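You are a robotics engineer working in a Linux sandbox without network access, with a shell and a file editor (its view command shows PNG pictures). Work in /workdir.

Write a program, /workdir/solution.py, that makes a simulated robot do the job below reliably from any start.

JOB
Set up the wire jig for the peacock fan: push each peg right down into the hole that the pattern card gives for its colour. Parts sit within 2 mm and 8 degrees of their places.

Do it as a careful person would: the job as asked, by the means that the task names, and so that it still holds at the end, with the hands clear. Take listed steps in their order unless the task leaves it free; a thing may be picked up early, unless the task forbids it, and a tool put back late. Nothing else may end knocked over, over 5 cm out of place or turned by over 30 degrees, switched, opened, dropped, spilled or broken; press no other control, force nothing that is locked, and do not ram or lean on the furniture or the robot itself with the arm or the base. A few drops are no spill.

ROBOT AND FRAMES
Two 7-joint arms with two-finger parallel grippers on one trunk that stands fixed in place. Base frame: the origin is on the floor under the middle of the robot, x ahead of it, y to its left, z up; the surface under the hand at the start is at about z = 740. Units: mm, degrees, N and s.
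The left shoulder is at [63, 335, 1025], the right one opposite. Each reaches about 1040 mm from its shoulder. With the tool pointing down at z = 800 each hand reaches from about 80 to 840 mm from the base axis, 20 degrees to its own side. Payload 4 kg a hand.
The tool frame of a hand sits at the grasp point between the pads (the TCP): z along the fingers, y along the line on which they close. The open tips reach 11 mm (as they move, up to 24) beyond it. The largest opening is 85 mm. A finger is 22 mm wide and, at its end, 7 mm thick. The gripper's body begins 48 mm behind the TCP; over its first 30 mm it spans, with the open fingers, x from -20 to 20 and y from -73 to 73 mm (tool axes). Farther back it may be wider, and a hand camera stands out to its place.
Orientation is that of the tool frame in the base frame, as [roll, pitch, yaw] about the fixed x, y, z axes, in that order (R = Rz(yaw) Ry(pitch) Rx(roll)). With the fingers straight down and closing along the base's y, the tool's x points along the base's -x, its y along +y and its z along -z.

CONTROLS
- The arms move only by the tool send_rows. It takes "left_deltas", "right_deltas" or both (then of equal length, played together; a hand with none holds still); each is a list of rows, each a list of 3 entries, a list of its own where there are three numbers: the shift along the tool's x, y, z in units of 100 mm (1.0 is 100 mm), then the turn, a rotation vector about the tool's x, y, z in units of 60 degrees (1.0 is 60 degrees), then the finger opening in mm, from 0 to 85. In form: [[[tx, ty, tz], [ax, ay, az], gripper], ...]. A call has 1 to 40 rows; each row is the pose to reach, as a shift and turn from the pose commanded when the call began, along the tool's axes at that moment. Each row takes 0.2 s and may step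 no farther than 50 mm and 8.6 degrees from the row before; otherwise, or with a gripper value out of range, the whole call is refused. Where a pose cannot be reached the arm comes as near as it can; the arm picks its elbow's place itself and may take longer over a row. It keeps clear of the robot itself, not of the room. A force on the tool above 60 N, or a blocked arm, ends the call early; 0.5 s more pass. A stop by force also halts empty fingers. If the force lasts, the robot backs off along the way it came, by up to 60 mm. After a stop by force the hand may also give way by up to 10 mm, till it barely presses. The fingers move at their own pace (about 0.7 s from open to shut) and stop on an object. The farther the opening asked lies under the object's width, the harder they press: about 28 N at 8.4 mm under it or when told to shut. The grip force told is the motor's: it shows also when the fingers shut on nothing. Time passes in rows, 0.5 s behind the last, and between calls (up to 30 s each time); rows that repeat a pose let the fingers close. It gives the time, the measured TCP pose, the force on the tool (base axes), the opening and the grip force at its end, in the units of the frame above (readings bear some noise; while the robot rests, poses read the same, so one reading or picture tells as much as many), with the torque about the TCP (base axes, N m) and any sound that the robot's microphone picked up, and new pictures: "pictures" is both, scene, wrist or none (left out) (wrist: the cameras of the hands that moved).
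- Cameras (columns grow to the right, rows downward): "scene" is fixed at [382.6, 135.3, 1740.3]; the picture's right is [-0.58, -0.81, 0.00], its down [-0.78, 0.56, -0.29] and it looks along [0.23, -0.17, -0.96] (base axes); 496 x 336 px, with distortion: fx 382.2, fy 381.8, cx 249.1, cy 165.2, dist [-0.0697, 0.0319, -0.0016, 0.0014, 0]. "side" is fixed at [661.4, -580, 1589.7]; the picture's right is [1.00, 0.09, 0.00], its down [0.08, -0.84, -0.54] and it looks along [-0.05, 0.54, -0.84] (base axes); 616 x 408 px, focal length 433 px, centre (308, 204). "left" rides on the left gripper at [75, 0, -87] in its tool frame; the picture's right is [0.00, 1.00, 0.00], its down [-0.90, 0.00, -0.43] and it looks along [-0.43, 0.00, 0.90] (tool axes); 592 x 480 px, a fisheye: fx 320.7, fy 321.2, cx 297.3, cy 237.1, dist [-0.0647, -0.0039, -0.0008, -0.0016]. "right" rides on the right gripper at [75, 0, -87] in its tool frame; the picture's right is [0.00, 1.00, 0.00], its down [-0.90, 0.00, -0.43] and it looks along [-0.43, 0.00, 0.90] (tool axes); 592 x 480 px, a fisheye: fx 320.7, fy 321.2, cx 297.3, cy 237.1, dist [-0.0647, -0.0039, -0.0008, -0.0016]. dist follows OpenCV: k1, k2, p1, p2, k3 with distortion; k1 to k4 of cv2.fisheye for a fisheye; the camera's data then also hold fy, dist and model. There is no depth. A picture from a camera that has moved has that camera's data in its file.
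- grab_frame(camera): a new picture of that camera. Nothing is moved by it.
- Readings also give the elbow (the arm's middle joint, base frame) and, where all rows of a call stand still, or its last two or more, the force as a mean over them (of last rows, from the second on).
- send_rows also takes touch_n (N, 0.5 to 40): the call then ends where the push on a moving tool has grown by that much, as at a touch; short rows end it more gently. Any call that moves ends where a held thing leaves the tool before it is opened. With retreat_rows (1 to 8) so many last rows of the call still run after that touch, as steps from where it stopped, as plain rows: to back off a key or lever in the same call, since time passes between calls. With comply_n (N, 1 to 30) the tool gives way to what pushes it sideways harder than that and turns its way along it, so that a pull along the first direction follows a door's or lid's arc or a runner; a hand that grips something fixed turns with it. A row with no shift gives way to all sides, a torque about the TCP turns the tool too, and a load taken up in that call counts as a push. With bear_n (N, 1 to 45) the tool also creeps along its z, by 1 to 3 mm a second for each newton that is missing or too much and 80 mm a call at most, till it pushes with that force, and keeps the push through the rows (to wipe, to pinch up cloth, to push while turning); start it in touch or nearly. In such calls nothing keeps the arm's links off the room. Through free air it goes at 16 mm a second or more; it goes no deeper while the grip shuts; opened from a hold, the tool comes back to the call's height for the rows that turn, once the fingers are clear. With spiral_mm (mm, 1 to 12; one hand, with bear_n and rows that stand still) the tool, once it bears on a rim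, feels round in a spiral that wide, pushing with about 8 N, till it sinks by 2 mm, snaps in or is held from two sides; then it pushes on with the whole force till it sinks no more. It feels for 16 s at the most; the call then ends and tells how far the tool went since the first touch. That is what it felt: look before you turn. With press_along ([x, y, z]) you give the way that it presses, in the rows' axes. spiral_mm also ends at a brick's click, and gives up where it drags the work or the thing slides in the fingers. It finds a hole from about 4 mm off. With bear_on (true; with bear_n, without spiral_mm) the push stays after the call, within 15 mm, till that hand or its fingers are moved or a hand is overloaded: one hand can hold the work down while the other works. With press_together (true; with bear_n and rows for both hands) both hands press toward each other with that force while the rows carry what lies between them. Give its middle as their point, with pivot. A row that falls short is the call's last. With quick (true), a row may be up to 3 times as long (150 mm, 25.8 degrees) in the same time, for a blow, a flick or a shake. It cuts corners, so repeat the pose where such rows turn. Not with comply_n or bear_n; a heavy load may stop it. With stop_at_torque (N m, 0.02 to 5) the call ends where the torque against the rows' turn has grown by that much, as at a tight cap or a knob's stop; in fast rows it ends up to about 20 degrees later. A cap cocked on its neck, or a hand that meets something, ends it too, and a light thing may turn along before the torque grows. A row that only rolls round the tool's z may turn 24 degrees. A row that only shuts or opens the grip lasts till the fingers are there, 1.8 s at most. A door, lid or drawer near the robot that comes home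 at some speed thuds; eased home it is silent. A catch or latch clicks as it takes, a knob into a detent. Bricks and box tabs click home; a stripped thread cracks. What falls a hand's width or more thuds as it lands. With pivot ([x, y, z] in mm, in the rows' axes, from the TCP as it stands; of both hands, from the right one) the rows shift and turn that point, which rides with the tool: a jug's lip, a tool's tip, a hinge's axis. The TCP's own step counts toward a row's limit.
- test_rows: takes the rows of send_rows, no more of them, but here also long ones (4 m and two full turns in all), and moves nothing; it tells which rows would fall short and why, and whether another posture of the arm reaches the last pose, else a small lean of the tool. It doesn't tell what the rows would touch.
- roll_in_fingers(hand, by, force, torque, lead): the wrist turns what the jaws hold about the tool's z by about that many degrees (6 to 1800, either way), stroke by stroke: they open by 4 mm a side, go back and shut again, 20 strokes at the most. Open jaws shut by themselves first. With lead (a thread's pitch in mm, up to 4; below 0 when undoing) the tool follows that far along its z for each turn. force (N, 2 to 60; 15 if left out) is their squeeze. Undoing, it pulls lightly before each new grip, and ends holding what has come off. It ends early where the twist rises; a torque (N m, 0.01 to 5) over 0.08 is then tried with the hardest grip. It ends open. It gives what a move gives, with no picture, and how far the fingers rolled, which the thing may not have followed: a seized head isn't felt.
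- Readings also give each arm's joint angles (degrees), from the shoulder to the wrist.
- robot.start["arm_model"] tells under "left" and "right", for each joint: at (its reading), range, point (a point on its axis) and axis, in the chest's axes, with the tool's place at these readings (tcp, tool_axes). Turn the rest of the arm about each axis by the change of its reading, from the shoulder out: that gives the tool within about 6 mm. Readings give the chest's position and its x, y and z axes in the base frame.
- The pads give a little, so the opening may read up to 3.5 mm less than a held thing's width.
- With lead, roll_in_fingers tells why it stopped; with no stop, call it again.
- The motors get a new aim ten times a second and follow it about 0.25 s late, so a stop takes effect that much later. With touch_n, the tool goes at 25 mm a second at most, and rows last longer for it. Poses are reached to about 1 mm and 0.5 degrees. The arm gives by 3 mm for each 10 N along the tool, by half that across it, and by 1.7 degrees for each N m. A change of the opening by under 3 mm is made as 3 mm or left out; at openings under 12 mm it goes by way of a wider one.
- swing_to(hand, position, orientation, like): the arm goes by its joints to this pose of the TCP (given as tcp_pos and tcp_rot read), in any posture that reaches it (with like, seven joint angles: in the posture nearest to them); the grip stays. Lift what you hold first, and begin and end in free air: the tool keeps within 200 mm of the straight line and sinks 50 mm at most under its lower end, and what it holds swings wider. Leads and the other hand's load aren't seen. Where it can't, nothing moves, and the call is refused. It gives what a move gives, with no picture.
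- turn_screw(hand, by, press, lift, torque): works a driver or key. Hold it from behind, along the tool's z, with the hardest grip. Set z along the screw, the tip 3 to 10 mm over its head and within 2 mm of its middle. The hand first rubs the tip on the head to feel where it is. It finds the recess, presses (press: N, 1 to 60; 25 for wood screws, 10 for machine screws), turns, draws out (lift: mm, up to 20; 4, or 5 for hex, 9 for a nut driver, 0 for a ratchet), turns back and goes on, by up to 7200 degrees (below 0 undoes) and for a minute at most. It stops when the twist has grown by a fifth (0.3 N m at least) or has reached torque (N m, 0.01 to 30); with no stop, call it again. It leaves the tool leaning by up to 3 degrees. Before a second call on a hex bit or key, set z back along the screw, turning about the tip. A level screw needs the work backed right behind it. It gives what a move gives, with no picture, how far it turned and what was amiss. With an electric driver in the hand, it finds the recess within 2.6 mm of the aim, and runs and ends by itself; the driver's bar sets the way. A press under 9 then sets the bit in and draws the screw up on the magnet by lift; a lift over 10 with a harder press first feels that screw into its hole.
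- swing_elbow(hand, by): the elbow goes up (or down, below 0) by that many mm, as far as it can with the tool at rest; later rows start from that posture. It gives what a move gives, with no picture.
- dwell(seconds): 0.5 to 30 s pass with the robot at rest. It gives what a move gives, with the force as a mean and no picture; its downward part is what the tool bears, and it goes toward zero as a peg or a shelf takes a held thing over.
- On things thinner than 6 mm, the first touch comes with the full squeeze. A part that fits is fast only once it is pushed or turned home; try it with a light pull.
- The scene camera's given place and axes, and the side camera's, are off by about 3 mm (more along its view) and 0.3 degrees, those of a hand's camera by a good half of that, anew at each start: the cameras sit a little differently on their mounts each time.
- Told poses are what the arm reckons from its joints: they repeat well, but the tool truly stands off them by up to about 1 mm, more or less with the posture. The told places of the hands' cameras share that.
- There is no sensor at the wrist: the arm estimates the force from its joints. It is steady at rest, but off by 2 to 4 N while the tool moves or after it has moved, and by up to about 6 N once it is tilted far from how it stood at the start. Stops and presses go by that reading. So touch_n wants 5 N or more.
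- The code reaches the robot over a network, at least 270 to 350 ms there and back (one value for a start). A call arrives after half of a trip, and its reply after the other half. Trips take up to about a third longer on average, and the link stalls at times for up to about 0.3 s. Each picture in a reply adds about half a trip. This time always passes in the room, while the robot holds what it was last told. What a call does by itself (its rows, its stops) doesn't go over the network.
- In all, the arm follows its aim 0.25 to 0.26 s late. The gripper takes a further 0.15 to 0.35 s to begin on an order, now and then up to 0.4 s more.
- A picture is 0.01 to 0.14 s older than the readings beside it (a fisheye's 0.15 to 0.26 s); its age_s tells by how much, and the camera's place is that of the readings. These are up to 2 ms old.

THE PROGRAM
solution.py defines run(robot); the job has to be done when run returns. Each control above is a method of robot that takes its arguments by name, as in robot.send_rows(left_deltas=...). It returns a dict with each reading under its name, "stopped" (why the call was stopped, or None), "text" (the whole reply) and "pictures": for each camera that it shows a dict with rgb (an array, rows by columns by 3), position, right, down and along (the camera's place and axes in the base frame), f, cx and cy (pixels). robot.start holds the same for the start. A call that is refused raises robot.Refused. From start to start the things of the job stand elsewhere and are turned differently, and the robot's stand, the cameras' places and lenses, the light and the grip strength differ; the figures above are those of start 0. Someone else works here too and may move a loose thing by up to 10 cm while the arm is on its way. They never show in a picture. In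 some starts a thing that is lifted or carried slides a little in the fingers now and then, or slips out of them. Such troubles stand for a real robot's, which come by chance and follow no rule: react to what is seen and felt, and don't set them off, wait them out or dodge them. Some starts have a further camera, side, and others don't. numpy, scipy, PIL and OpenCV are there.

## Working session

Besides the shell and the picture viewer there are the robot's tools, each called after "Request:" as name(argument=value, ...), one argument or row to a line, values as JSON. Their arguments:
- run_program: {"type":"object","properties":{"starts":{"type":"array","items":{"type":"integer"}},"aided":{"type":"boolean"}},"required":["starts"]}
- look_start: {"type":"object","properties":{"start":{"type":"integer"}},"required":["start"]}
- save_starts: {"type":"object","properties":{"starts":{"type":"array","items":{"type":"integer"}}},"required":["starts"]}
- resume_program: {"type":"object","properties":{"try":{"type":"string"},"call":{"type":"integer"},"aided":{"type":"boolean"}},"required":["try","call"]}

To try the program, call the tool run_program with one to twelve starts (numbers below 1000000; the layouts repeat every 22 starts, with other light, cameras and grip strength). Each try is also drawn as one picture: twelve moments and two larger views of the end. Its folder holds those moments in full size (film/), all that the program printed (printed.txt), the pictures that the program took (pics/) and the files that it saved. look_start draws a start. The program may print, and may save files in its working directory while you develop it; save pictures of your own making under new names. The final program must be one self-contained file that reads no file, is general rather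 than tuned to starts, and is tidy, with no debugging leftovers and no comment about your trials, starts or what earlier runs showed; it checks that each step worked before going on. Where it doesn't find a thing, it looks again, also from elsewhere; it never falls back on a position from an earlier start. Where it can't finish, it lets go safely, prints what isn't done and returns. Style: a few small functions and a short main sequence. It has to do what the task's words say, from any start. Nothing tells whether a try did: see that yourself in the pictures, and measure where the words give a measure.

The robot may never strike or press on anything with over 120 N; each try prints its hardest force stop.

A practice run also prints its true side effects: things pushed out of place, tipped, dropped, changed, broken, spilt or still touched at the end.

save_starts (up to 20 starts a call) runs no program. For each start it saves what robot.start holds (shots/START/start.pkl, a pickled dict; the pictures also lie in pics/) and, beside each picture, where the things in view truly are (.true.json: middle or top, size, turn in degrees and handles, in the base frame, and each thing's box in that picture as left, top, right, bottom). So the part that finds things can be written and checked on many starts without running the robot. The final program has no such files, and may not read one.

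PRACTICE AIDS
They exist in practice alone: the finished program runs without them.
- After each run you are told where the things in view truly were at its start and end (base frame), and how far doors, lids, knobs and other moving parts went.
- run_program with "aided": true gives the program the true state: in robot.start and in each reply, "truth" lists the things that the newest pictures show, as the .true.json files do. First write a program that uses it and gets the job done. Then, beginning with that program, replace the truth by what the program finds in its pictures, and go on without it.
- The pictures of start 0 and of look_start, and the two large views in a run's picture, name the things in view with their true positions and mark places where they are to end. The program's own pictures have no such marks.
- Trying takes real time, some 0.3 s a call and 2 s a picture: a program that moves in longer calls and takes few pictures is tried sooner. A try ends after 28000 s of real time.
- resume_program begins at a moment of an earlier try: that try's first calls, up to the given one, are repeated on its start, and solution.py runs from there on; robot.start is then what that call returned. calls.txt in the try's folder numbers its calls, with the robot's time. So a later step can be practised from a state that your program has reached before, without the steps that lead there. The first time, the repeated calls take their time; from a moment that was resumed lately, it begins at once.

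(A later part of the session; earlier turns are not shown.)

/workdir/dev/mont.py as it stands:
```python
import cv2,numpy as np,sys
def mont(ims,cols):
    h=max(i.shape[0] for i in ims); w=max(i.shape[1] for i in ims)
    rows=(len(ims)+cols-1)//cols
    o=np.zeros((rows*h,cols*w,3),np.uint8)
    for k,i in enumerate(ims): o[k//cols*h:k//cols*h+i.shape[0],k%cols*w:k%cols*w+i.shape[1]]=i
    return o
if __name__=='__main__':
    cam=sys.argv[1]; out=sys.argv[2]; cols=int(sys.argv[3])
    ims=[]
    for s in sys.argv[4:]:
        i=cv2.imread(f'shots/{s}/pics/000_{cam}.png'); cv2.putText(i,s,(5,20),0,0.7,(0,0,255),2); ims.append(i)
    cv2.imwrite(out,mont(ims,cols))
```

Request:
run_program(
  starts=[0],
  aided=true,
)

```text
start 0: the program ran to its end; ended at 71 s after 45 calls; force stops 0; side effects: none; picture: runs/004_start0/film.png
truly, at the start (base frame, mm): wire jig middle [685.0, -15.0, 747.0], turned -90.0 degrees; jig peg middle [717.0, 250.0, 762.0], turned 102.0 degrees; jig peg middle [595.0, 251.0, 756.0], turned -127.0 degrees; jig peg middle [731.0, 148.0, 756.0], turned -116.0 degrees; jig peg middle [683.0, -316.0, 762.0], turned 90.0 degrees; jig peg middle [628.0, -264.0, 762.0], turned 90.0 degrees; jig peg middle [616.0, 145.0, 756.0], turned 138.0 degrees; jig peg middle [760.0, 313.0, 762.0], turned 102.0 degrees; jig peg middle [762.0, -159.0, 751.0], turned -179.0 degrees; jig peg middle [683.0, -264.0, 762.0], turned 90.0 degrees; jig peg middle [632.0, -389.0, 751.0], turned -179.0 degrees; jig peg middle [771.0, 262.0, 762.0], turned 102.0 degrees; jig peg middle [706.0, 301.0, 762.0], turned 102.0 degrees; jig peg middle [629.0, -212.0, 762.0], turned 90.0 degrees; jig peg middle [743.0, -355.0, 756.0],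 turned 139.0 degrees; teal t-shirt middle [627.0, 531.0, 766.0], its own corners (two of the hem, then the upper outer ends) [[604.0, 586.0, 746.0], [650.0, 560.0, 742.0], [593.0, 521.0, 741.0], [773.0, 532.0, 747.0]], the middle of its top edge [665.0, 491.0, 742.0], 20% lying open
truly, at the end (base frame, mm): wire jig middle [685.0, -15.0, 747.0], turned -90.0 degrees; jig peg middle [670.0, 45.0, 770.0], turned 98.0 degrees; jig peg middle [595.0, 251.0, 756.0], turned -127.0 degrees; jig peg middle [731.0, 148.0, 756.0], turned -116.0 degrees; jig peg middle [683.0, -316.0, 762.0], turned 90.0 degrees; jig peg middle [628.0, -264.0, 762.0], turned 90.0 degrees; jig peg middle [616.0, 145.0, 756.0], turned 138.0 degrees; jig peg middle [760.0, 312.0, 762.0], turned 102.0 degrees; jig peg middle [762.0, -159.0, 751.0], turned -179.0 degrees; jig peg middle [683.0, -264.0, 762.0], turned 90.0 degrees; jig peg middle [632.0, -389.0, 751.0], turned -179.0 degrees; jig peg middle [771.0, 261.0, 762.0], turned 102.0 degrees; jig peg middle [706.0, 301.0, 762.0], turned 102.0 degrees; jig peg middle [629.0, -212.0, 762.0], turned 90.0 degrees; jig peg middle [743.0, -355.0, 756.0], turned 139.0 degrees; peg block middle [717.0, 250.0, 748.0], turned -78.0 degrees
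 786.] err=[10.3 72.6 49.5] rerr=[ 0.1 -0.6 -1.6] F=[-0.6, -0.5, -0.3] w=29.6 gf=27.9 j=[45.4, 80.8, 97.9, 47.4, -88.4, 101.3, -175.6] stop=None
 left t=42.8 real=0.9 aim=[663. -15. 784.] err=[ 8.8 70.8 50.4] rerr=[ 0.1 -0.7 -2. ] F=[-0.3, 0.4, 0.2] w=29.6 gf=28.2 j=[45.7, 80.9, 97.8, 47.7, -88.4, 101.2, -175.1] stop=None
 left t=43.7 real=0.9 aim=[663. -15. 783.] err=[ 8.4 68.5 49.2] rerr=[ 0.1 -0.7 -2.1] F=[-1.1, 0.7, 0.3] w=29.6 gf=27.7 j=[45.9, 81.0, 97.7, 47.7, -88.4, 101.0, -175.4] stop=None
 left t=44.8 real=1.0 aim=[663. -15. 782.] err=[ 8.2 66.1 49.2] rerr=[ 0.1 -0.7 -2.1] F=[-0.3, 1.3, 0.6] w=29.6 gf=27.8 j=[46.0, 81.1, 97.6, 47.5, -88.4, 100.9, -175.7] stop=None
 left t=45.8 real=0.8 aim=[663. -15. 780.] err=[ 7.2 64.7 49.8] rerr=[ 0.1 -0.7 -2. ] F=[-0.2, 0.1, 0.3] w=29.6 gf=27.6 j=[46.2, 81.2, 97.5, 47.8, -88.4, 100.8, -175.7] stop=None
shot 10 left in 0.9
 left t=65.9 real=22.4 aim=[670.2  49.7 829.8] err=[  0.4  -4.  -36.1] rerr=[-0.1 -0.5 -1.7] F=[1.2, 0.8, 8.3] w=29.6 gf=27.5 j=[47.4, 81.4, 89.5, 50.1, -83.2, 93.9, -173.3] stop=None
time: 65.9
left_tcp_pos: [670.6, 45.7, 793.7]
left_tcp_rot: [-180.0, 1.2, 176.3]
left_ft_force: [1.2, 0.8, 8.3]
left_mean force: [-0.78, -0.29, 7.22]
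left_torque: [0.07, -0.23, 0.1]
left_grip_width: 29.6
left_gripper_force: 27.5
left_joint angles: [47.4, 81.4, 89.5, 50.1, -83.2, 93.9, -173.3]
left_elbow: [351.0, 30.9, 1081.0]
left hand out of reach, approached as far as the arm can: row 11 (row 11: joint 7 at its end (1 is at the shoulder); short by 0.0 mm and 0.0 degrees)
right_tcp_pos: [449.6, -400.1, 1000.4]
right_tcp_rot: [-180.0, 0.1, 180.0]
right_ft_force: [1.5, -0.2, -1.6]
right_mean force: [1.61, -0.13, -1.59]
right_torque: [0.14, 0.17, 0.01]
right_grip_width: 85.0
right_gripper_force: 0.0
right_joint angles: [-55.8, 28.9, -68.1, 96.8, 27.9, 73.5, 162.0]
right_elbow: [164.1, -498.9, 1396.0]
left joints allow a turn about the tool's z of: [350.0, 0.0]
the left tool went since the first touch: [0.3, -3.7, 0.0]
chest position: [-0.1, 0.1, 1024.8]
chest axes: [[1.0, 0.0, 0.0001], [0.0, 1.0, 0.0], [-0.0001, 0.0, 1.0]]
shot 11 left in 1.0
 left t=69.0 real=2.3 aim=[670.6  45.7 793.7] err=[-0.5 -0.2  0. ] rerr=[0. 0. 0.] F=[-0.9, 0.3, 0.2] w=44.5 gf=0.0 j=[47.5, 81.8, 90.7, 50.3, -84.3, 94.5, -173.2] stop=None
 left t=70.0 real=0.7 aim=[663. -15. 850.] err=[  6.   56.5 -53.4] rerr=[-0.1 -0.5 -2.7] F=[-0.7, -0.1, -0.5] w=44.5 gf=0.0 j=[47.0, 81.6, 90.4, 48.6, -84.1, 95.3, -175.4] stop=None
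shot 12 left done 0.8
```

```bash
cd /workdir; ls -R runs/004_start0 | head -80; cut -c1-260 runs/004_start0/printed.txt | head -120; cat runs/004_start0/calls.txt | head -20
```

```text
runs/004_start0:
calls.txt
film
film.png
log.pkl
pics
printed.txt
solution.py

runs/004_start0/film:
00_0s.png
01_5s.png
02_11s.png
03_16s.png
04_22s.png
05_28s.png
06_28s.png
07_33s.png
08_39s.png
09_44s.png
10_66s.png
11_71s.png

runs/004_start0/pics:
000_left.json
000_left.png
000_right.json
000_right.png
000_scene.json
000_scene.png
000_side.json
000_side.png
004_left.json
004_left.png
006_left.json
006_left.png
008_left.json
008_left.png
011_left.json
011_left.png
013_left.json
013_left.png
016_left.json
016_left.png
019_left.json
019_left.png
022_left.json
022_left.png
030_left.json
030_left.png
035_left.json
035_left.png
048_left.json
048_left.png
051_left.json
051_left.png
054_left.json
054_left.png
dict_keys(['stopped', 'text', 'time', 'left_tcp_pos', 'left_tcp_rot', 'left_ft_force', 'left_torque', 'left_grip_width', 'left_gripper_force', 'left_joint angles', 'left_elbow', 'right_tcp_pos', 'right_tcp_rot', 'right_ft_force', 'right_torque', 'right_grip_wi
[{'name': 'wire jig', 'centre': [685.0, -15.0, 747.0], 'size': [232.0, 188.0, 14.0], 'yaw': -90.0, 'tilt': 0, 'foot_top_z': [740.0, 754.0]}, {'name': 'jig peg', 'centre': [717.0, 250.0, 762.0], 'size': [30.0, 30.0, 32.0], 'yaw': 102.0, 'tilt': 0, 'foot_top_z':
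 right t=1.7 real=1.0 aim=[ 450. -400. 1000.] err=[-0.6 -0.9  0.3] rerr=[ 0.2 -0.2  0. ] F=[1.3, -0.3, -1.4] w=85.0 gf=0.1 j=[-56.2, 29.0, -68.2, 96.9, 27.8, 73.3, 162.2] stop=None
time: 1.7
left_tcp_pos: [529.2, 337.1, 982.4]
left_tcp_rot: [179.9, 0.0, -179.9]
left_ft_force: [-0.1, -0.7, 0.5]
left_torque: [0.08, -0.04, 0.08]
left_grip_width: 85.0
left_gripper_force: 0.1
left_joint angles: [28.7, 29.3, 46.7, 87.9, -21.9, 72.3, -159.1]
left_elbow: [248.0, 235.0, 1389.0]
right_tcp_pos: [449.4, -400.9, 1000.3]
right_tcp_rot: [179.8, 0.2, -180.0]
right_ft_force: [1.3, -0.3, -1.4]
right_torque: [0.14, 0.24, -0.01]
right_grip_width: 85.0
right_gripper_force: 0.1
right_joint angles: [-56.2, 29.0, -68.2, 96.9, 27.8, 73.3, 162.2]
right_elbow: [163.1, -500.0, 1396.0]
right joints allow a turn about the tool's z of: [360.0, -50.0]
chest position: [-0.0, 0.1, 1024.8]
chest axes: [[1.0, 0.0, 0.0], [0.0, 1.0, 0.0], [0.0, 0.0, 1.0]]
 left t=5.2 real=2.1 aim=[685. -15. 950.] err=[-41.3  92.3   8.6] rerr=[ 0.1 -0.1  0.1] F=[-1.4, 0.5, 0.1] w=85.0 gf=0.0 j=[45.0, 72.4, 106.6, 46.5, -87.9, 113.9, -175.5] stop=None
shot 0 left jig 1.1
dict_keys(['stopped', 'text', 'taken', 'truth', 'pictures']) taken
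 left t=6.8 real=0.6 aim=[685. -15. 850.] err=[-41.   90.2 106.5] rerr=[ 0.1 -0.1 -0.4] F=[-0.5, 0.5, 0.7] w=85.0 gf=0.1 j=[45.0, 73.2, 108.4, 46.6, -89.8, 114.6, -175.3] stop=None
shot 1 left jig 0.8
 left t=9.0 real=1.2 aim=[685. -15. 850.] err=[-40.9  87.9 103.6] rerr=[ 0.1 -0.1 -0.4] F=[-0.5, -0.9, 1.0] w=19.9 gf=0.1 j=[45.1, 73.4, 108.1, 46.4, -89.8, 114.3, -175.6] stop=None
shot 2 left jig 0.9
 left t=10.6 real=0.8 aim=[685. -15. 800.] err=[-40.2  84.6 148.9] rerr=[ 0.1 -0.1 -0.9] F=[-1.5, 0.6, -0.5] w=19.9 gf=0.0 j=[45.4, 73.7, 107.7, 46.4, -89.8, 113.8, -175.4] stop=None
shot 3 left jig 0.8
 left t=12.7 real=1.0 aim=[685. -15. 850.] err=[-39.8  82.5  95.9] rerr=[ 0.1 -0.1 -0.9] F=[-1.0, 0.9, 0.4] w=0.0 gf=22.6 j=[45.5, 73.9, 107.5, 46.3, -89.9, 113.5, -175.7] stop=None
shot 4 left jig 0.8
 left t=15.9 real=1.7 aim=[717. 250. 850.] err=[ 0.1 -0.3  1. ] rerr=[-0.  -0.1 -0.2] F=[0.3, -0.4, 1.0] w=43.7 gf=0.1 j=[29.1, 76.9, 91.6, 48.8, -81.1, 99.6, -159.1] stop=None
shot 5 left blue 0.9
 left t=18.0 real=1.1 aim=[717. 250. 786.] err=[ 0.8 -0.3 -0.4] rerr=[ 0.  -0.  -0.2] F=[-0.3, -0.9, 1.5] w=43.7 gf=0.0 j=[30.1, 82.1, 89.7, 52.3, -83.5, 94.5, -157.4] stop=None
 left t=19.0 real=0.6 aim=[717. 250. 786.] err=[ 0.   0.4 -0.2] rerr=[ 0.  -0.1  0.3] F=[-1.1, -0.7, 0.4] w=43.7 gf=0.0 j=[30.2, 82.1, 89.7, 52.7, -83.5, 94.5, -157.6] stop=None
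shot 6 left blue 0.8
 left t=21.9 real=2.5 aim=[717.  250.4 785.8] err=[0.  0.1 0.1] rerr=[0.1 0.  0. ] F=[-1.1, -0.9, 0.4] w=29.6 gf=28.0 j=[30.2, 82.1, 89.7, 52.7, -83.5, 94.5, -157.6] stop=None
shot 7 left blue 1.1
 left t=23.7 real=1.8 aim=[717. 250. 788.] err=[-0.4  0.3  0. ] rerr=[-0.   0.  -0.2] F=[-0.4, -0.2, -1.0] w=29.6 gf=27.9 j=[30.2, 81.8, 89.7, 52.7, -83.3, 94.6, -157.1] stop=None
 left t=25.2 real=1.7 aim=[717. 250. 790.] err=[ 0.5 -0.1  0.1] rerr=[ 0.1 -0.1  0.3] F=[-1.9, -0.2, 0.4] w=29.6 gf=27.7 j=[30.1, 81.7, 89.7, 52.3, -83.1, 94.7, -157.9] stop=None
 left t=26.6 real=1.9 aim=[717. 250. 792.] err=[-0.2 -0.8  0. ] rerr=[-0.3  0.2 -0.2] F=[-0.7, -0.7, -1.4] w=29.6 gf=28.0 j=[29.9, 81.4, 89.5, 52.0, -83.1, 95.2, -157.5] stop=None
 left t=28.0 real=1.5 aim=[717. 250. 795.] err=[ 0.3  0.2 -0.2] rerr=[ 0.1 -0.1 -0.2] F=[-1.1, -1.0, -0.7] w=29.6 gf=27.6 j=[30.1, 81.2, 89.7, 52.2, -82.8, 95.0, -157.4] stop=None
 left t=29.4 real=1.3 aim=[717. 250. 800.] err=[0.1 0.5 0.4] rerr=[ 0.1 -0.1  0.3] F=[-1.6, -1.3, -1.4] w=29.6 gf=27.5 j=[30.0, 80.7, 89.7, 52.0, -82.4, 95.4, -158.0] stop=None
 left t=30.8 real=1.2 aim=[717. 250. 850.] err=[-0.6  0.5  0.2] rerr=[-0.2  0.2 -0.1] F=[-0.1, -0.8, -1.2] w=29.6 gf=27.8 j=[28.8, 77.1, 91.7, 48.6, -81.4, 100.0, -159.1] stop=None
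shot 8 left held 0.8
 left t=33.0 real=1.8 aim=[663. -15. 850.] err=[19.6 97.8 -1. ] rerr=[-0.1  0.  -0.1] F=[-1.2, -0.3, 0.0] w=29.6 gf=27.9 j=[42.3, 78.2, 94.0, 45.7, -84.4, 101.1, -175.6] stop=None
 left t=34.0 real=1.0 aim=[663. -15. 799.] err=[18.  92.7 47.9] rerr=[ 0.  -0.  -0.6] F=[-0.9, -0.2, -0.1] w=29.6 gf=28.0 j=[42.8, 78.3, 93.8, 45.6, -84.2, 100.9, -175.7] stop=None
 left t=35.0 real=0.8 aim=[663. -15. 799.] err=[16.2 88.1 45.7] rerr=[ 0.  -0.  -1.1] F=[-0.4, 0.0, 0.4] w=29.6 gf=27.8 j=[43.3, 78.5, 93.7, 45.9, -84.2, 100.6, -175.4] stop=None
shot 9 left held 0.8
 left t=36.5 real=1.0 aim=[663. -15. 796.] err=[14.6 83.8 46.2] rerr=[ 0.4 -0.3 -1.5] F=[-0.3, 1.0, -0.4] w=29.6 gf=27.6 j=[44.0, 78.7, 93.7, 46.2, -84.0, 100.2, -175.4] stop=None
 left t=37.6 real=0.9 aim=[663. -15. 794.] err=[13.5 81.5 47.2] rerr=[ 0.3 -0.3 -1.5] F=[-1.0, -0.7, 0.0] w=29.6 gf=27.6 j=[44.3, 79.7, 96.2, 46.4, -86.4, 101.3, -175.4] stop=None
 left t=38.6 real=0.9 aim=[663. -15. 792.] err=[13.1 79.3 48.4] rerr=[ 0.3 -0.3 -1.5] F=[-1.1, 0.3, 0.2] w=29.6 gf=27.9 j=[44.4, 80.5, 98.3, 46.3, -88.4, 102.1, -175.6] stop=None
 left t=39.7 real=1.2 aim=[663. -15. 790.] err=[11.2 77.3 48.5] rerr=[-0.  -0.7 -1.5] F=[-2.4, 1.2, 0.5] w=29.6 gf=28.4 j=[45.1, 80.6, 98.1, 47.7, -88.5, 101.6, -175.0] stop=None
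 left t=40.7 real=0.9 aim=[663. -15. 788.] err=[11.  74.9 48.3] rerr=[ 0.1 -0.6 -1.6] F=[-0.2, -0.9, 0.2] w=29.6 gf=28.0 j=[45.2, 80.7, 98.0, 47.4, -88.4, 101.5, -175.4] stop=None
 left t=41.7 real=0.9 aim=[663. -15. 786.] err=[10.3 72.6 49.5] rerr=[ 0.1 -0.6 -1.6] F=[-0.6, -0.5, -0.3] w=29.6 gf=27.9 j=[45.4, 80.8, 97.9, 47.4, -88.4, 101.3, -175.6] stop=None
 left t=42.8 real=0.9 aim=[663. -15. 784.] err=[ 8.8 70.8 50.4] rerr=[ 0.1 -0.7 -2. ] F=[-0.3, 0.4, 0.2] w=29.6 gf=28.2 j=[45.7, 80.9, 97.8, 47.7, -88.4, 101.2, -175.1] stop=None
 left t=43.7 real=0.9 aim=[663. -15. 783.] err=[ 8.4 68.5 49.2] rerr=[ 0.1 -0.7 -2.1] F=[-1.1, 0.7, 0.3] w=29.6 gf=27.7 j=[45.9, 81.0, 97.7, 47.7, -88.4, 101.0, -175.4] stop=None
 left t=44.8 real=1.0 aim=[663. -15. 782.] err=[ 8.2 66.1 49.2] rerr=[ 0.1 -0.7 -2.1] F=[-0.3, 1.3, 0.6] w=29.6 gf=27.8 j=[46.0, 81.1, 97.6, 47.5, -88.4, 100.9, -175.7] stop=None
 left t=45.8 real=0.8 aim=[663. -15. 780.] err=[ 7.2 64.7 49.8] rerr=[ 0.1 -0.7 -2. ] F=[-0.2, 0.1, 0.3] w=29.6 gf=27.6 j=[46.2, 81.2, 97.5, 47.8, -88.4, 100.8, -175.7] stop=None
shot 10 left in 0.9
 left t=65.9 real=22.4 aim=[670.2  49.7 829.8] err=[  0.4  -4.  -36.1] rerr=[-0.1 -0.5 -1.7] F=[1.2, 0.8, 8.3] w=29.6 gf=27.5 j=[47.4, 81.4, 89.5, 50.1, -83.2, 93.9, -173.3] stop=None
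time: 65.9
left_tcp_pos: [670.6, 45.7, 793.7]
left_tcp_rot: [-180.0, 1.2, 176.3]
left_ft_force: [1.2, 0.8, 8.3]
left_mean force: [-0.78, -0.29, 7.22]
left_torque: [0.07, -0.23, 0.1]
left_grip_width: 29.6
left_gripper_force: 27.5
left_joint angles: [47.4, 81.4, 89.5, 50.1, -83.2, 93.9, -173.3]
left_elbow: [351.0, 30.9, 1081.0]
left hand out of reach, approached as far as the arm can: row 11 (row 11: joint 7 at its end (1 is at the shoulder); short by 0.0 mm and 0.0 degrees)
right_tcp_pos: [449.6, -400.1, 1000.4]
right_tcp_rot: [-180.0, 0.1, 180.0]
right_ft_force: [1.5, -0.2, -1.6]
right_mean force: [1.61, -0.13, -1.59]
right_torque: [0.14, 0.17, 0.01]
right_grip_width: 85.0
right_gripper_force: 0.0
right_joint angles: [-55.8, 28.9, -68.1, 96.8, 27.9, 73.5, 162.0]
right_elbow: [164.1, -498.9, 1396.0]
left joints allow a turn about the tool's z of: [350.0, 0.0]
the left tool went since the first touch: [0.3, -3.7, 0.0]
chest position: [-0.1, 0.1, 1024.8]
chest axes: [[1.0, 0.0, 0.0001], [0.0, 1.0, 0.0], [-0.0001, 0.0, 1.0]]
shot 11 left in 1.0
 left t=69.0 real=2.3 aim=[670.6  45.7 793.7] err=[-0.5 -0.2  0. ] rerr=[0. 0. 0.] F=[-0.9, 0.3, 0.2] w=44.5 gf=0.0 j=[47.5, 81.8, 90.7, 50.3, -84.3, 94.5, -173.2] stop=None
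 left t=70.0 real=0.7 aim=[663. -15. 850.] err=[  6.   56.5 -53.4] rerr=[-0.1 -0.5 -2.7] F=[-0.7, -0.1, -0.5] w=44.5 gf=0.0 j=[47.0, 81.6, 90.4, 48.6, -84.1, 95.3, -175.4] stop=None
shot 12 left done 0.8
1 1.7 s send_rows
2 5.2 s send_rows
3 5.6 s grab_frame
4 6.8 s send_rows
5 7.1 s grab_frame
6 9.0 s send_rows
7 9.4 s grab_frame
8 10.6 s send_rows
9 10.9 s grab_frame
10 12.7 s send_rows
11 13.0 s grab_frame
12 15.9 s send_rows
13 16.2 s grab_frame
14 18.0 s send_rows
15 19.0 s send_rows
16 19.3 s grab_frame
17 21.9 s send_rows
18 22.1 s grab_frame
19 23.7 s send_rows
20 25.2 s send_rows
```

View /workdir/runs/004_start0/film.png

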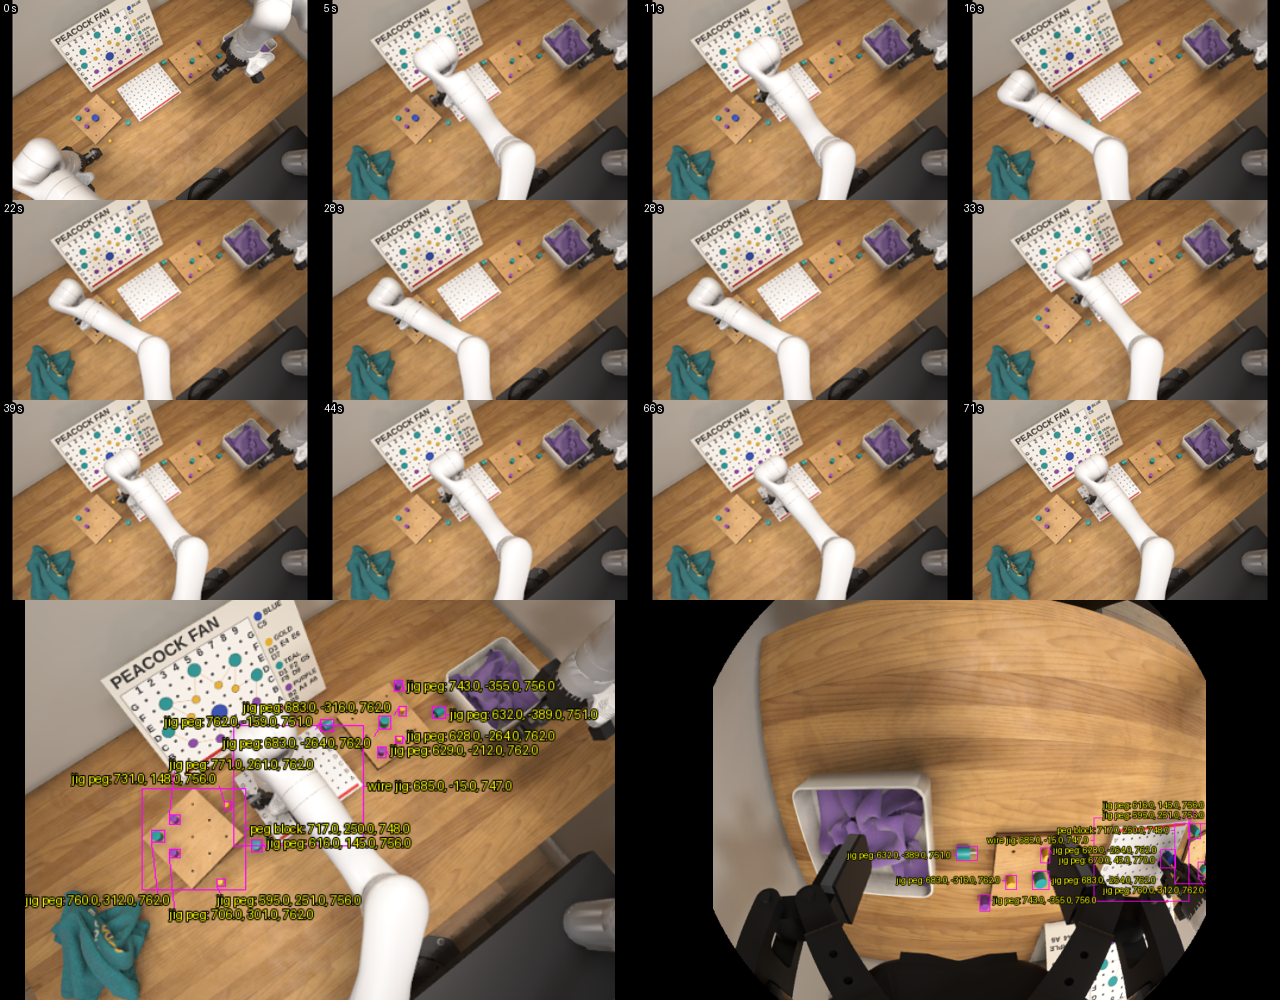

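```bash
cd /workdir; cat > dev/logm.py <<'E'
import pickle,sys,cv2,numpy as np
sys.path.insert(0,'dev')
from mont import mont
log=pickle.load(open(sys.argv[1]+'/log.pkl','rb'))
ims=[]
for k in sys.argv[4:]:
    i=log[int(k)][2]['rgb'][...,::-1].copy(); cv2.putText(i,k+' '+str(log[int(k)][0]),(5,20),0,0.6,(0,0,255),2); ims.append(i)
cv2.imwrite(sys.argv[2],mont(ims,int(sys.argv[3])))
E
python3 dev/logm.py runs/004_start0 tmp/a.png 3 0 4 5 6 7 8 9 11 12
```

```text
(no output)
```

View /workdir/tmp/a.png

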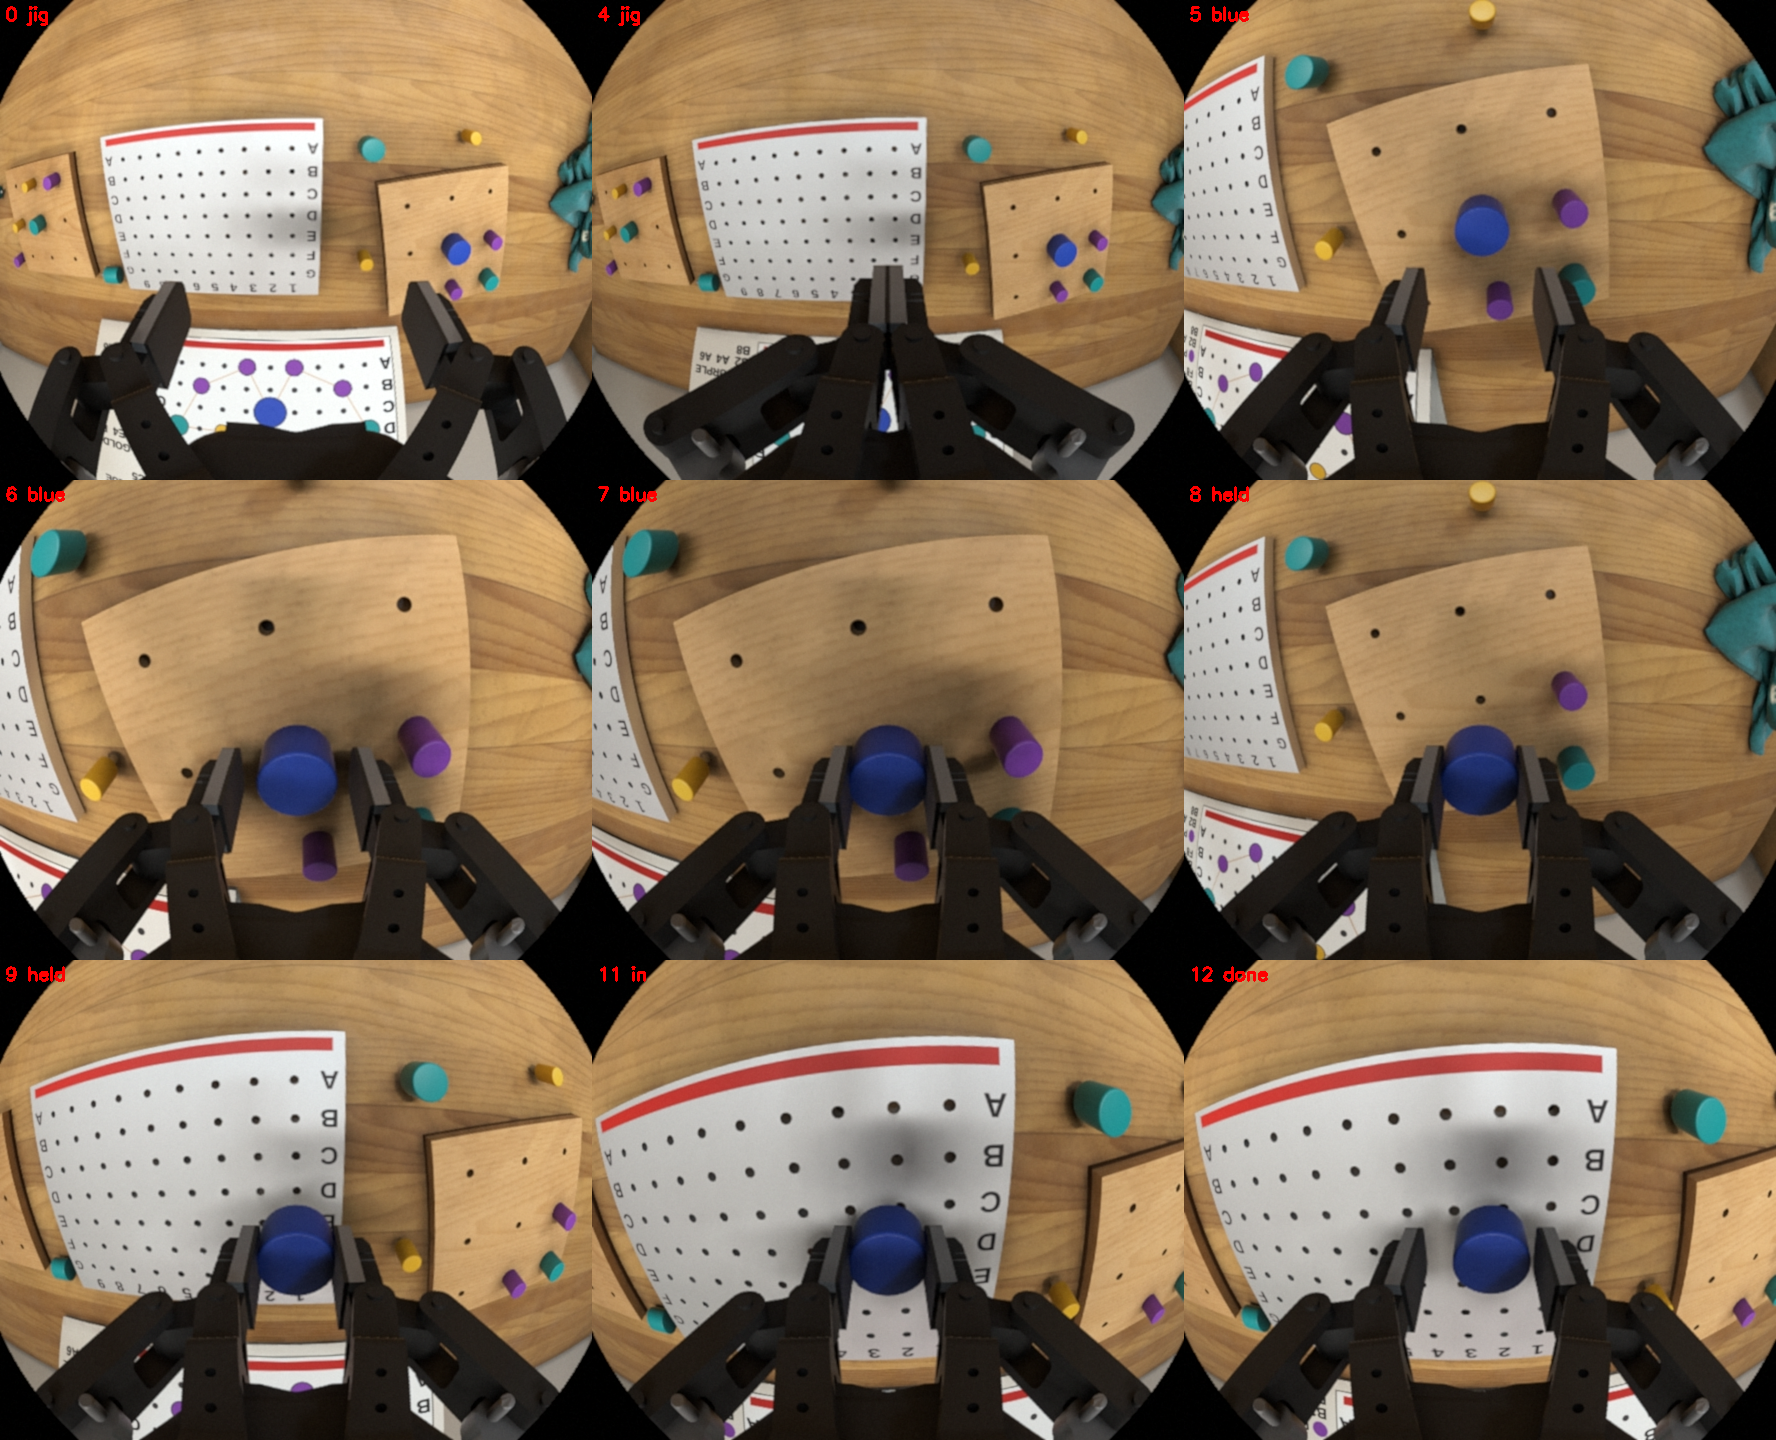

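```bash
cd /workdir; cat > dev/geo.py <<'E'
import numpy as np, cv2, pickle
from scipy.spatial.transform import Rotation as Rot
class Cam:
    def __init__(s,p):
        s.rgb=p['rgb']; s.c=np.array(p['position'],float); R=np.array([p['right'],p['down'],p['along']],float).T
        u,_,v=np.linalg.svd(R); s.R=u@v
        s.f=np.array([p['f'],p.get('fy',p['f'])]); s.o=np.array([p['cx'],p['cy']]); s.k=np.array(p.get('dist',[0]*5),float); s.model=p.get('model','')
    def px(s,P):
        q=(np.asarray(P,float)-s.c)@s.R
        if s.model=='fisheye':
            r=np.hypot(q[...,0],q[...,1])+1e-12; t=np.arctan2(r,q[...,2]); t2=t*t; k=s.k
            d=t*(1+t2*(k[0]+t2*(k[1]+t2*(k[2]+t2*k[3]))))
            return q[...,:2]*(d/r)[...,None]*s.f+s.o
        x=q[...,0]/q[...,2]; y=q[...,1]/q[...,2]; r2=x*x+y*y; k=s.k
        g=1+k[0]*r2+k[1]*r2*r2
        return np.stack([x*g+2*k[2]*x*y+k[3]*(r2+2*x*x),y*g+k[2]*(r2+2*y*y)+2*k[3]*x*y],-1)*s.f+s.o
    def ray(s,uv):
        m=(np.asarray(uv,float)-s.o)/s.f; k=s.k
        if s.model=='fisheye':
            d=np.linalg.norm(m,axis=-1)+1e-12; t=d.copy()
            for _ in range(12):
                t2=t*t; t=d/(1+t2*(k[0]+t2*(k[1]+t2*(k[2]+t2*k[3]))))
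            q=np.concatenate([m*(np.sin(t)/d)[...,None],np.cos(t)[...,None]],-1)
        else:
            n=m.copy()
            for _ in range(10):
                r2=(n*n).sum(-1,keepdims=True); n=m/(1+k[0]*r2+k[1]*r2*r2)
            q=np.concatenate([n,np.ones_like(n[...,:1])],-1); q/=np.linalg.norm(q,axis=-1,keepdims=True)
        return q@s.R.T
    def on(s,uv,z):
        r=s.ray(uv); return s.c+r*((z-s.c[2])/r[...,2])[...,None]
    def plan(s,x0,x1,y0,y1,z,res):
        X,Y=np.meshgrid(np.arange(x1,x0,-res),np.arange(y1,y0,-res),indexing='ij')
        uv=s.px(np.stack([X,Y,np.full_like(X,z)],-1)).astype(np.float32)
        return cv2.remap(s.rgb,uv[...,0],uv[...,1],cv2.INTER_CUBIC)
def tri(rays):
    A=0;b=0
    for c,d in rays:
        M=np.eye(3)-np.outer(d,d); A=A+M; b=b+M@c
    P=np.linalg.solve(A,b)
    return P,[round(float(np.linalg.norm(np.cross(P-c,d))),1) for c,d in rays]
E
python3 - <<'E'
import sys; sys.path.insert(0,'dev')
from geo import *
log=pickle.load(open('runs/004_start0/log.pkl','rb'))
c=Cam(log[0][2])
im=c.plan(560.,820.,-160.,400.,754,0.35)
cv2.imwrite('tmp/a.png',im[...,::-1])
for k in (0,9,11):
    c=Cam(log[k][2]); g=cv2.cvtColor(c.rgb,cv2.COLOR_RGB2GRAY)
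    bh=cv2.morphologyEx(g,cv2.MORPH_BLACKHAT,cv2.getStructuringElement(cv2.MORPH_ELLIPSE,(19,19)))
    n,lab,st,ce=cv2.connectedComponentsWithStats((bh>70).astype(np.uint8))
    print(k)
    for i in range(1,n):
        P=c.on(ce[i],754)
        if abs(P[0]-685)<75 and abs(P[1]+15)<95 and P[1]>20 and st[i,4]<150:
            s=np.linalg.norm(np.cross(c.on(ce[i]+[1,0],754)-P,c.on(ce[i]+[0,1],754)-P))
            print(np.round(P[:2]-[685,-15],1),round(2*np.sqrt(st[i,4]*s/np.pi),1),end='; ')
    print()
E
```

```text
0
[-66.7  42.6] 4.8; [-66.8  64.6] 4.8; [-66.9  86.9] 5.0; [-44.8  64.8] 5.0; [-44.6  87.2] 4.7; [-44.5  42.4] 4.4; [-22.4  87.1] 4.8; [-22.3  42.3] 4.4; [-22.4  65. ] 4.7; [ 0.2 42.5] 4.4; [ 0.1 64.8] 4.0; [-0.2 86.9] 3.8; [22.1 42.6] 4.4; [22.2 64.8] 3.8; [22.  87.2] 3.6; [44.7 42.6] 4.2; [44.4 64.7] 4.4; [44.6 87. ] 3.8; [66.8 42.6] 4.2; [66.8 64.9] 4.4; [66.8 87.1] 4.2; 
9
[-67.7  87.6] 5.0; [-67.6  65.1] 4.9; [-67.4  42.7] 5.0; [-45.3  87.6] 5.0; [-45.2  65.1] 4.8; [-45.2  42.7] 4.9; [-22.9  65.2] 4.7; [-22.9  87.6] 4.8; [-22.7  42.9] 4.7; [-0.5 87.5] 4.3; [-0.4 42.9] 4.6; [-0.5 65.2] 4.6; [22.1 43. ] 4.4; 
11
[-67.4  88.1] 5.1; [-67.3  65.6] 4.9; [-67.2  43. ] 5.0; [-44.8  88.2] 4.6; [-44.8  65.6] 4.2; [-44.6  43.1] 4.6; [-22.2  88.3] 4.7; [-23.6  66. ] 0.9; [-22.2  43.1] 4.3; [45.8 65.9] 4.2; [45.8 43.2] 4.5; [63. 81.] 2.0; [68.4 65.9] 4.1; [68.6 43.1] 4.5; 
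```

View /workdir/tmp/a.png

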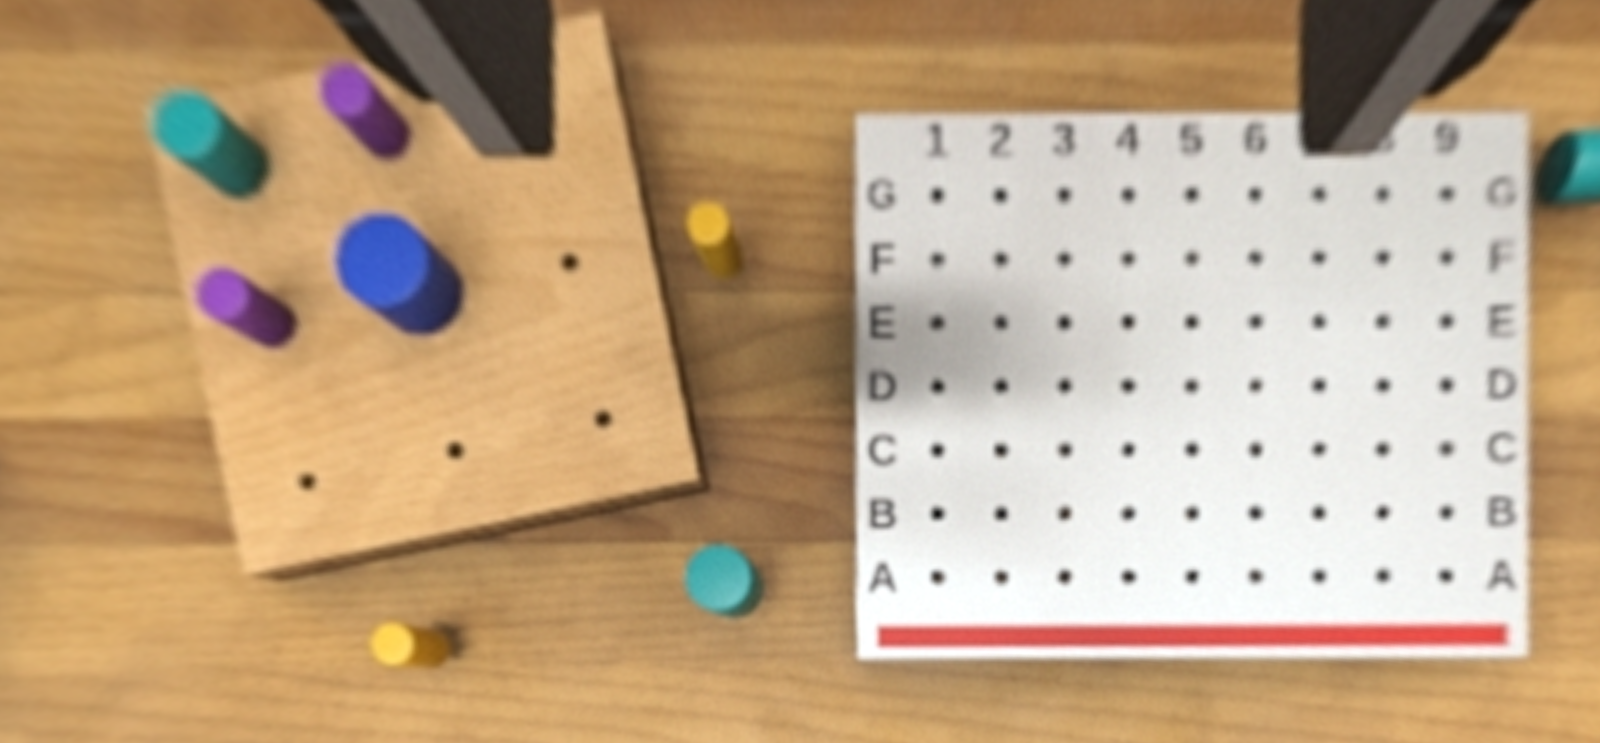

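```bash
cd /workdir; cat > dev/x0.py <<'E'
import numpy as np, cv2, pickle, time
from scipy.spatial.transform import Rotation as Rot
def tool(a):
    return Rot.from_euler('xyz',[180+(a[2] if len(a)>2 else 0),-a[1],a[0]],degrees=True).as_matrix()
class Rob:
    def __init__(s,robot):
        s.r=robot; s.last=robot.start; s.grip={h:min(85,robot.start[h+'_grip_width']) for h in('left','right')}; s.log=[]
    def pose(s,h):
        r=s.last[h+'_tcp_rot']
        return np.array(s.last[h+'_tcp_pos'],float),np.array([r[2],-r[1],r[0]%360-180])
    def say(s,h,tag,t,p=None,a=None):
        q,b=s.pose(h); L=s.last
        e='' if p is None else f"err={np.round(q-p,1)} {np.round(b-a,1)}"
        x=[l for l in L['text'].split('\n') if ':' not in l or not l.split(':')[0].startswith(('left_','right_','chest','time','left joints','right joints'))]
        print(f"{tag} {h} t={L['time']} real={time.time()-t:.1f} at={q} {e} F={L[h+'_ft_force']} mF={L.get(h+'_mean force')} w={L[h+'_grip_width']} gf={L[h+'_gripper_force']} j={np.round(L[h+'_joint angles']).astype(int).tolist()} stop={L['stopped']} {x}")
    def move(s,h,p=None,a=None,grip=None,step=40,hold=0,tag='',**kw):
        p0,a0=s.pose(h); R0=tool(a0)
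        p=p0 if p is None else np.array(p,float); a=a0 if a is None else np.array(list(a)+[0]*(3-len(a)),float)
        if grip is not None: s.grip[h]=grip
        n=max(1,int(np.ceil(max(np.linalg.norm(p-p0)/step,np.linalg.norm(a-a0)/7.5))))
        n=min(n,40-hold)
        rows=[[list(R0.T@(p-p0)*k/n/100),list(Rot.from_matrix(R0.T@tool(a0+(a-a0)*k/n)).as_rotvec(degrees=True)/60),s.grip[h]] for k in range(1,n+1)]
        rows+=[rows[-1]]*hold
        t=time.time()
        s.last=s.r.send_rows(**{h+'_deltas':rows},**kw)
        s.say(h,tag,t,p,a)
        return s.last
    def rel(s,h,d,n=1,hold=0,tag='',**kw):
        R0=tool(s.pose(h)[1]); t=time.time()
        rows=[[list(R0.T@np.array(d,float)*k/n/100),[0,0,0],s.grip[h]] for k in range(1,n+1)]
        rows+=[rows[-1]]*hold
        s.last=s.r.send_rows(**{h+'_deltas':rows},**kw); s.say(h,tag,t); return s.last
    def swing(s,h,p,a,like):
        t=time.time()
        s.last=s.r.swing_to(hand=h,position=list(map(float,p)),orientation=[180,-a[1],a[0]],like=like); s.say(h,'swing',t)
    def shot(s,c,tag=''):
        o=s.r.grab_frame(camera=c)
        s.log.append((tag,c,o['pictures'][c],{k:v for k,v in s.last.items() if k!='pictures'},o.get('truth')))
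        print('shot',len(s.log)-1,c,tag)
        return o
    def save(s):
        pickle.dump(s.log,open('log.pkl','wb'))
E
cat dev/x0.py > solution.py; cat >> solution.py <<'E'
def run(robot):
    r=Rob(robot)
    try: go(r)
    finally: r.save()
def go(r):
    like=[0,20,0,100,0,60,0]
    r.swing('right',[450,-400,950],(0,0),like)
    r.swing('left',[450,400,950],(0,0),like)
    o=r.r.test_rows(left_deltas=[[[6,0,0],[0,0,0],50]]); print({k:v for k,v in o.items() if k!='pictures'})
    # hand geometry
    r.move('left',[520,150,900],(0,0),grip=25)
    r.move('right',[520,-150,930],(90,62)); r.shot('right','side25')
    r.move('right',[600,-130,900],(90,70)); r.shot('right','side25')
    r.move('right',[520,-30,860],(90,62)); r.shot('right','side25')
    r.move('right',[520,-150,930],(90,62))
    r.move('left',[520,150,900],(90,0)); r.shot('right','back25')
    r.move('right',[520,-30,860],(90,62)); r.shot('right','back25')
    r.move('left',grip=40,hold=3); r.shot('right','back40')
    r.move('left',grip=0,hold=3); r.shot('right','back0')
    r.move('right',[520,-150,930],(90,62))
    r.move('left',[520,150,900],(-90,0),grip=25); r.shot('right','front25')
    r.move('right',[450,-400,950],(0,0))
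    # jig views
    for p,a in (([685,-15,850],(-30,30)),([660,-15,810],(-30,30)),([660,-15,850],(-70,30)),([640,-15,850],(20,30)),([680,-15,850],(-30,55)),([600,0,850],(-30,0)),([620,0,950],(-30,30)),([700,0,950],(-20,60))):
        r.move('left',p,a); r.move('left',p,a); r.shot('left','jig')
    a=(-10,30); z=tool(a)[:,2]
    p=np.array([717,250,773])-z*17
    r.move('left',p+[0,0,60],a,grip=42); r.shot('left','blue'); r.move('left',p,a,step=20); r.move('left',p,a); r.shot('left','blue')
    r.move('left',grip=15,hold=1); r.move('left',p+[0,0,60],a,step=20); r.shot('left','held')
    a=(-30,30); z=tool(a)[:,2]
    p=np.array([663,-15,771])-z*17
    r.move('left',p+[0,0,60],a); r.move('left',p+[0,0,15],a,step=20); r.move('left',p+[0,0,15],a); r.shot('left','over')
    for k in range(9): r.rel('left',[0,0,-2],hold=2)
    r.shot('left','in')
    down=list(tool(a).T@[0,0,-1])
    r.rel('left',[0,0,0],hold=3,bear_n=20,spiral_mm=3,press_along=down); r.shot('left','in')
    r.move('left',grip=42,hold=1); r.move('left',p+[0,0,60],a); r.shot('left','done')
E
```

```text
(no output)
```

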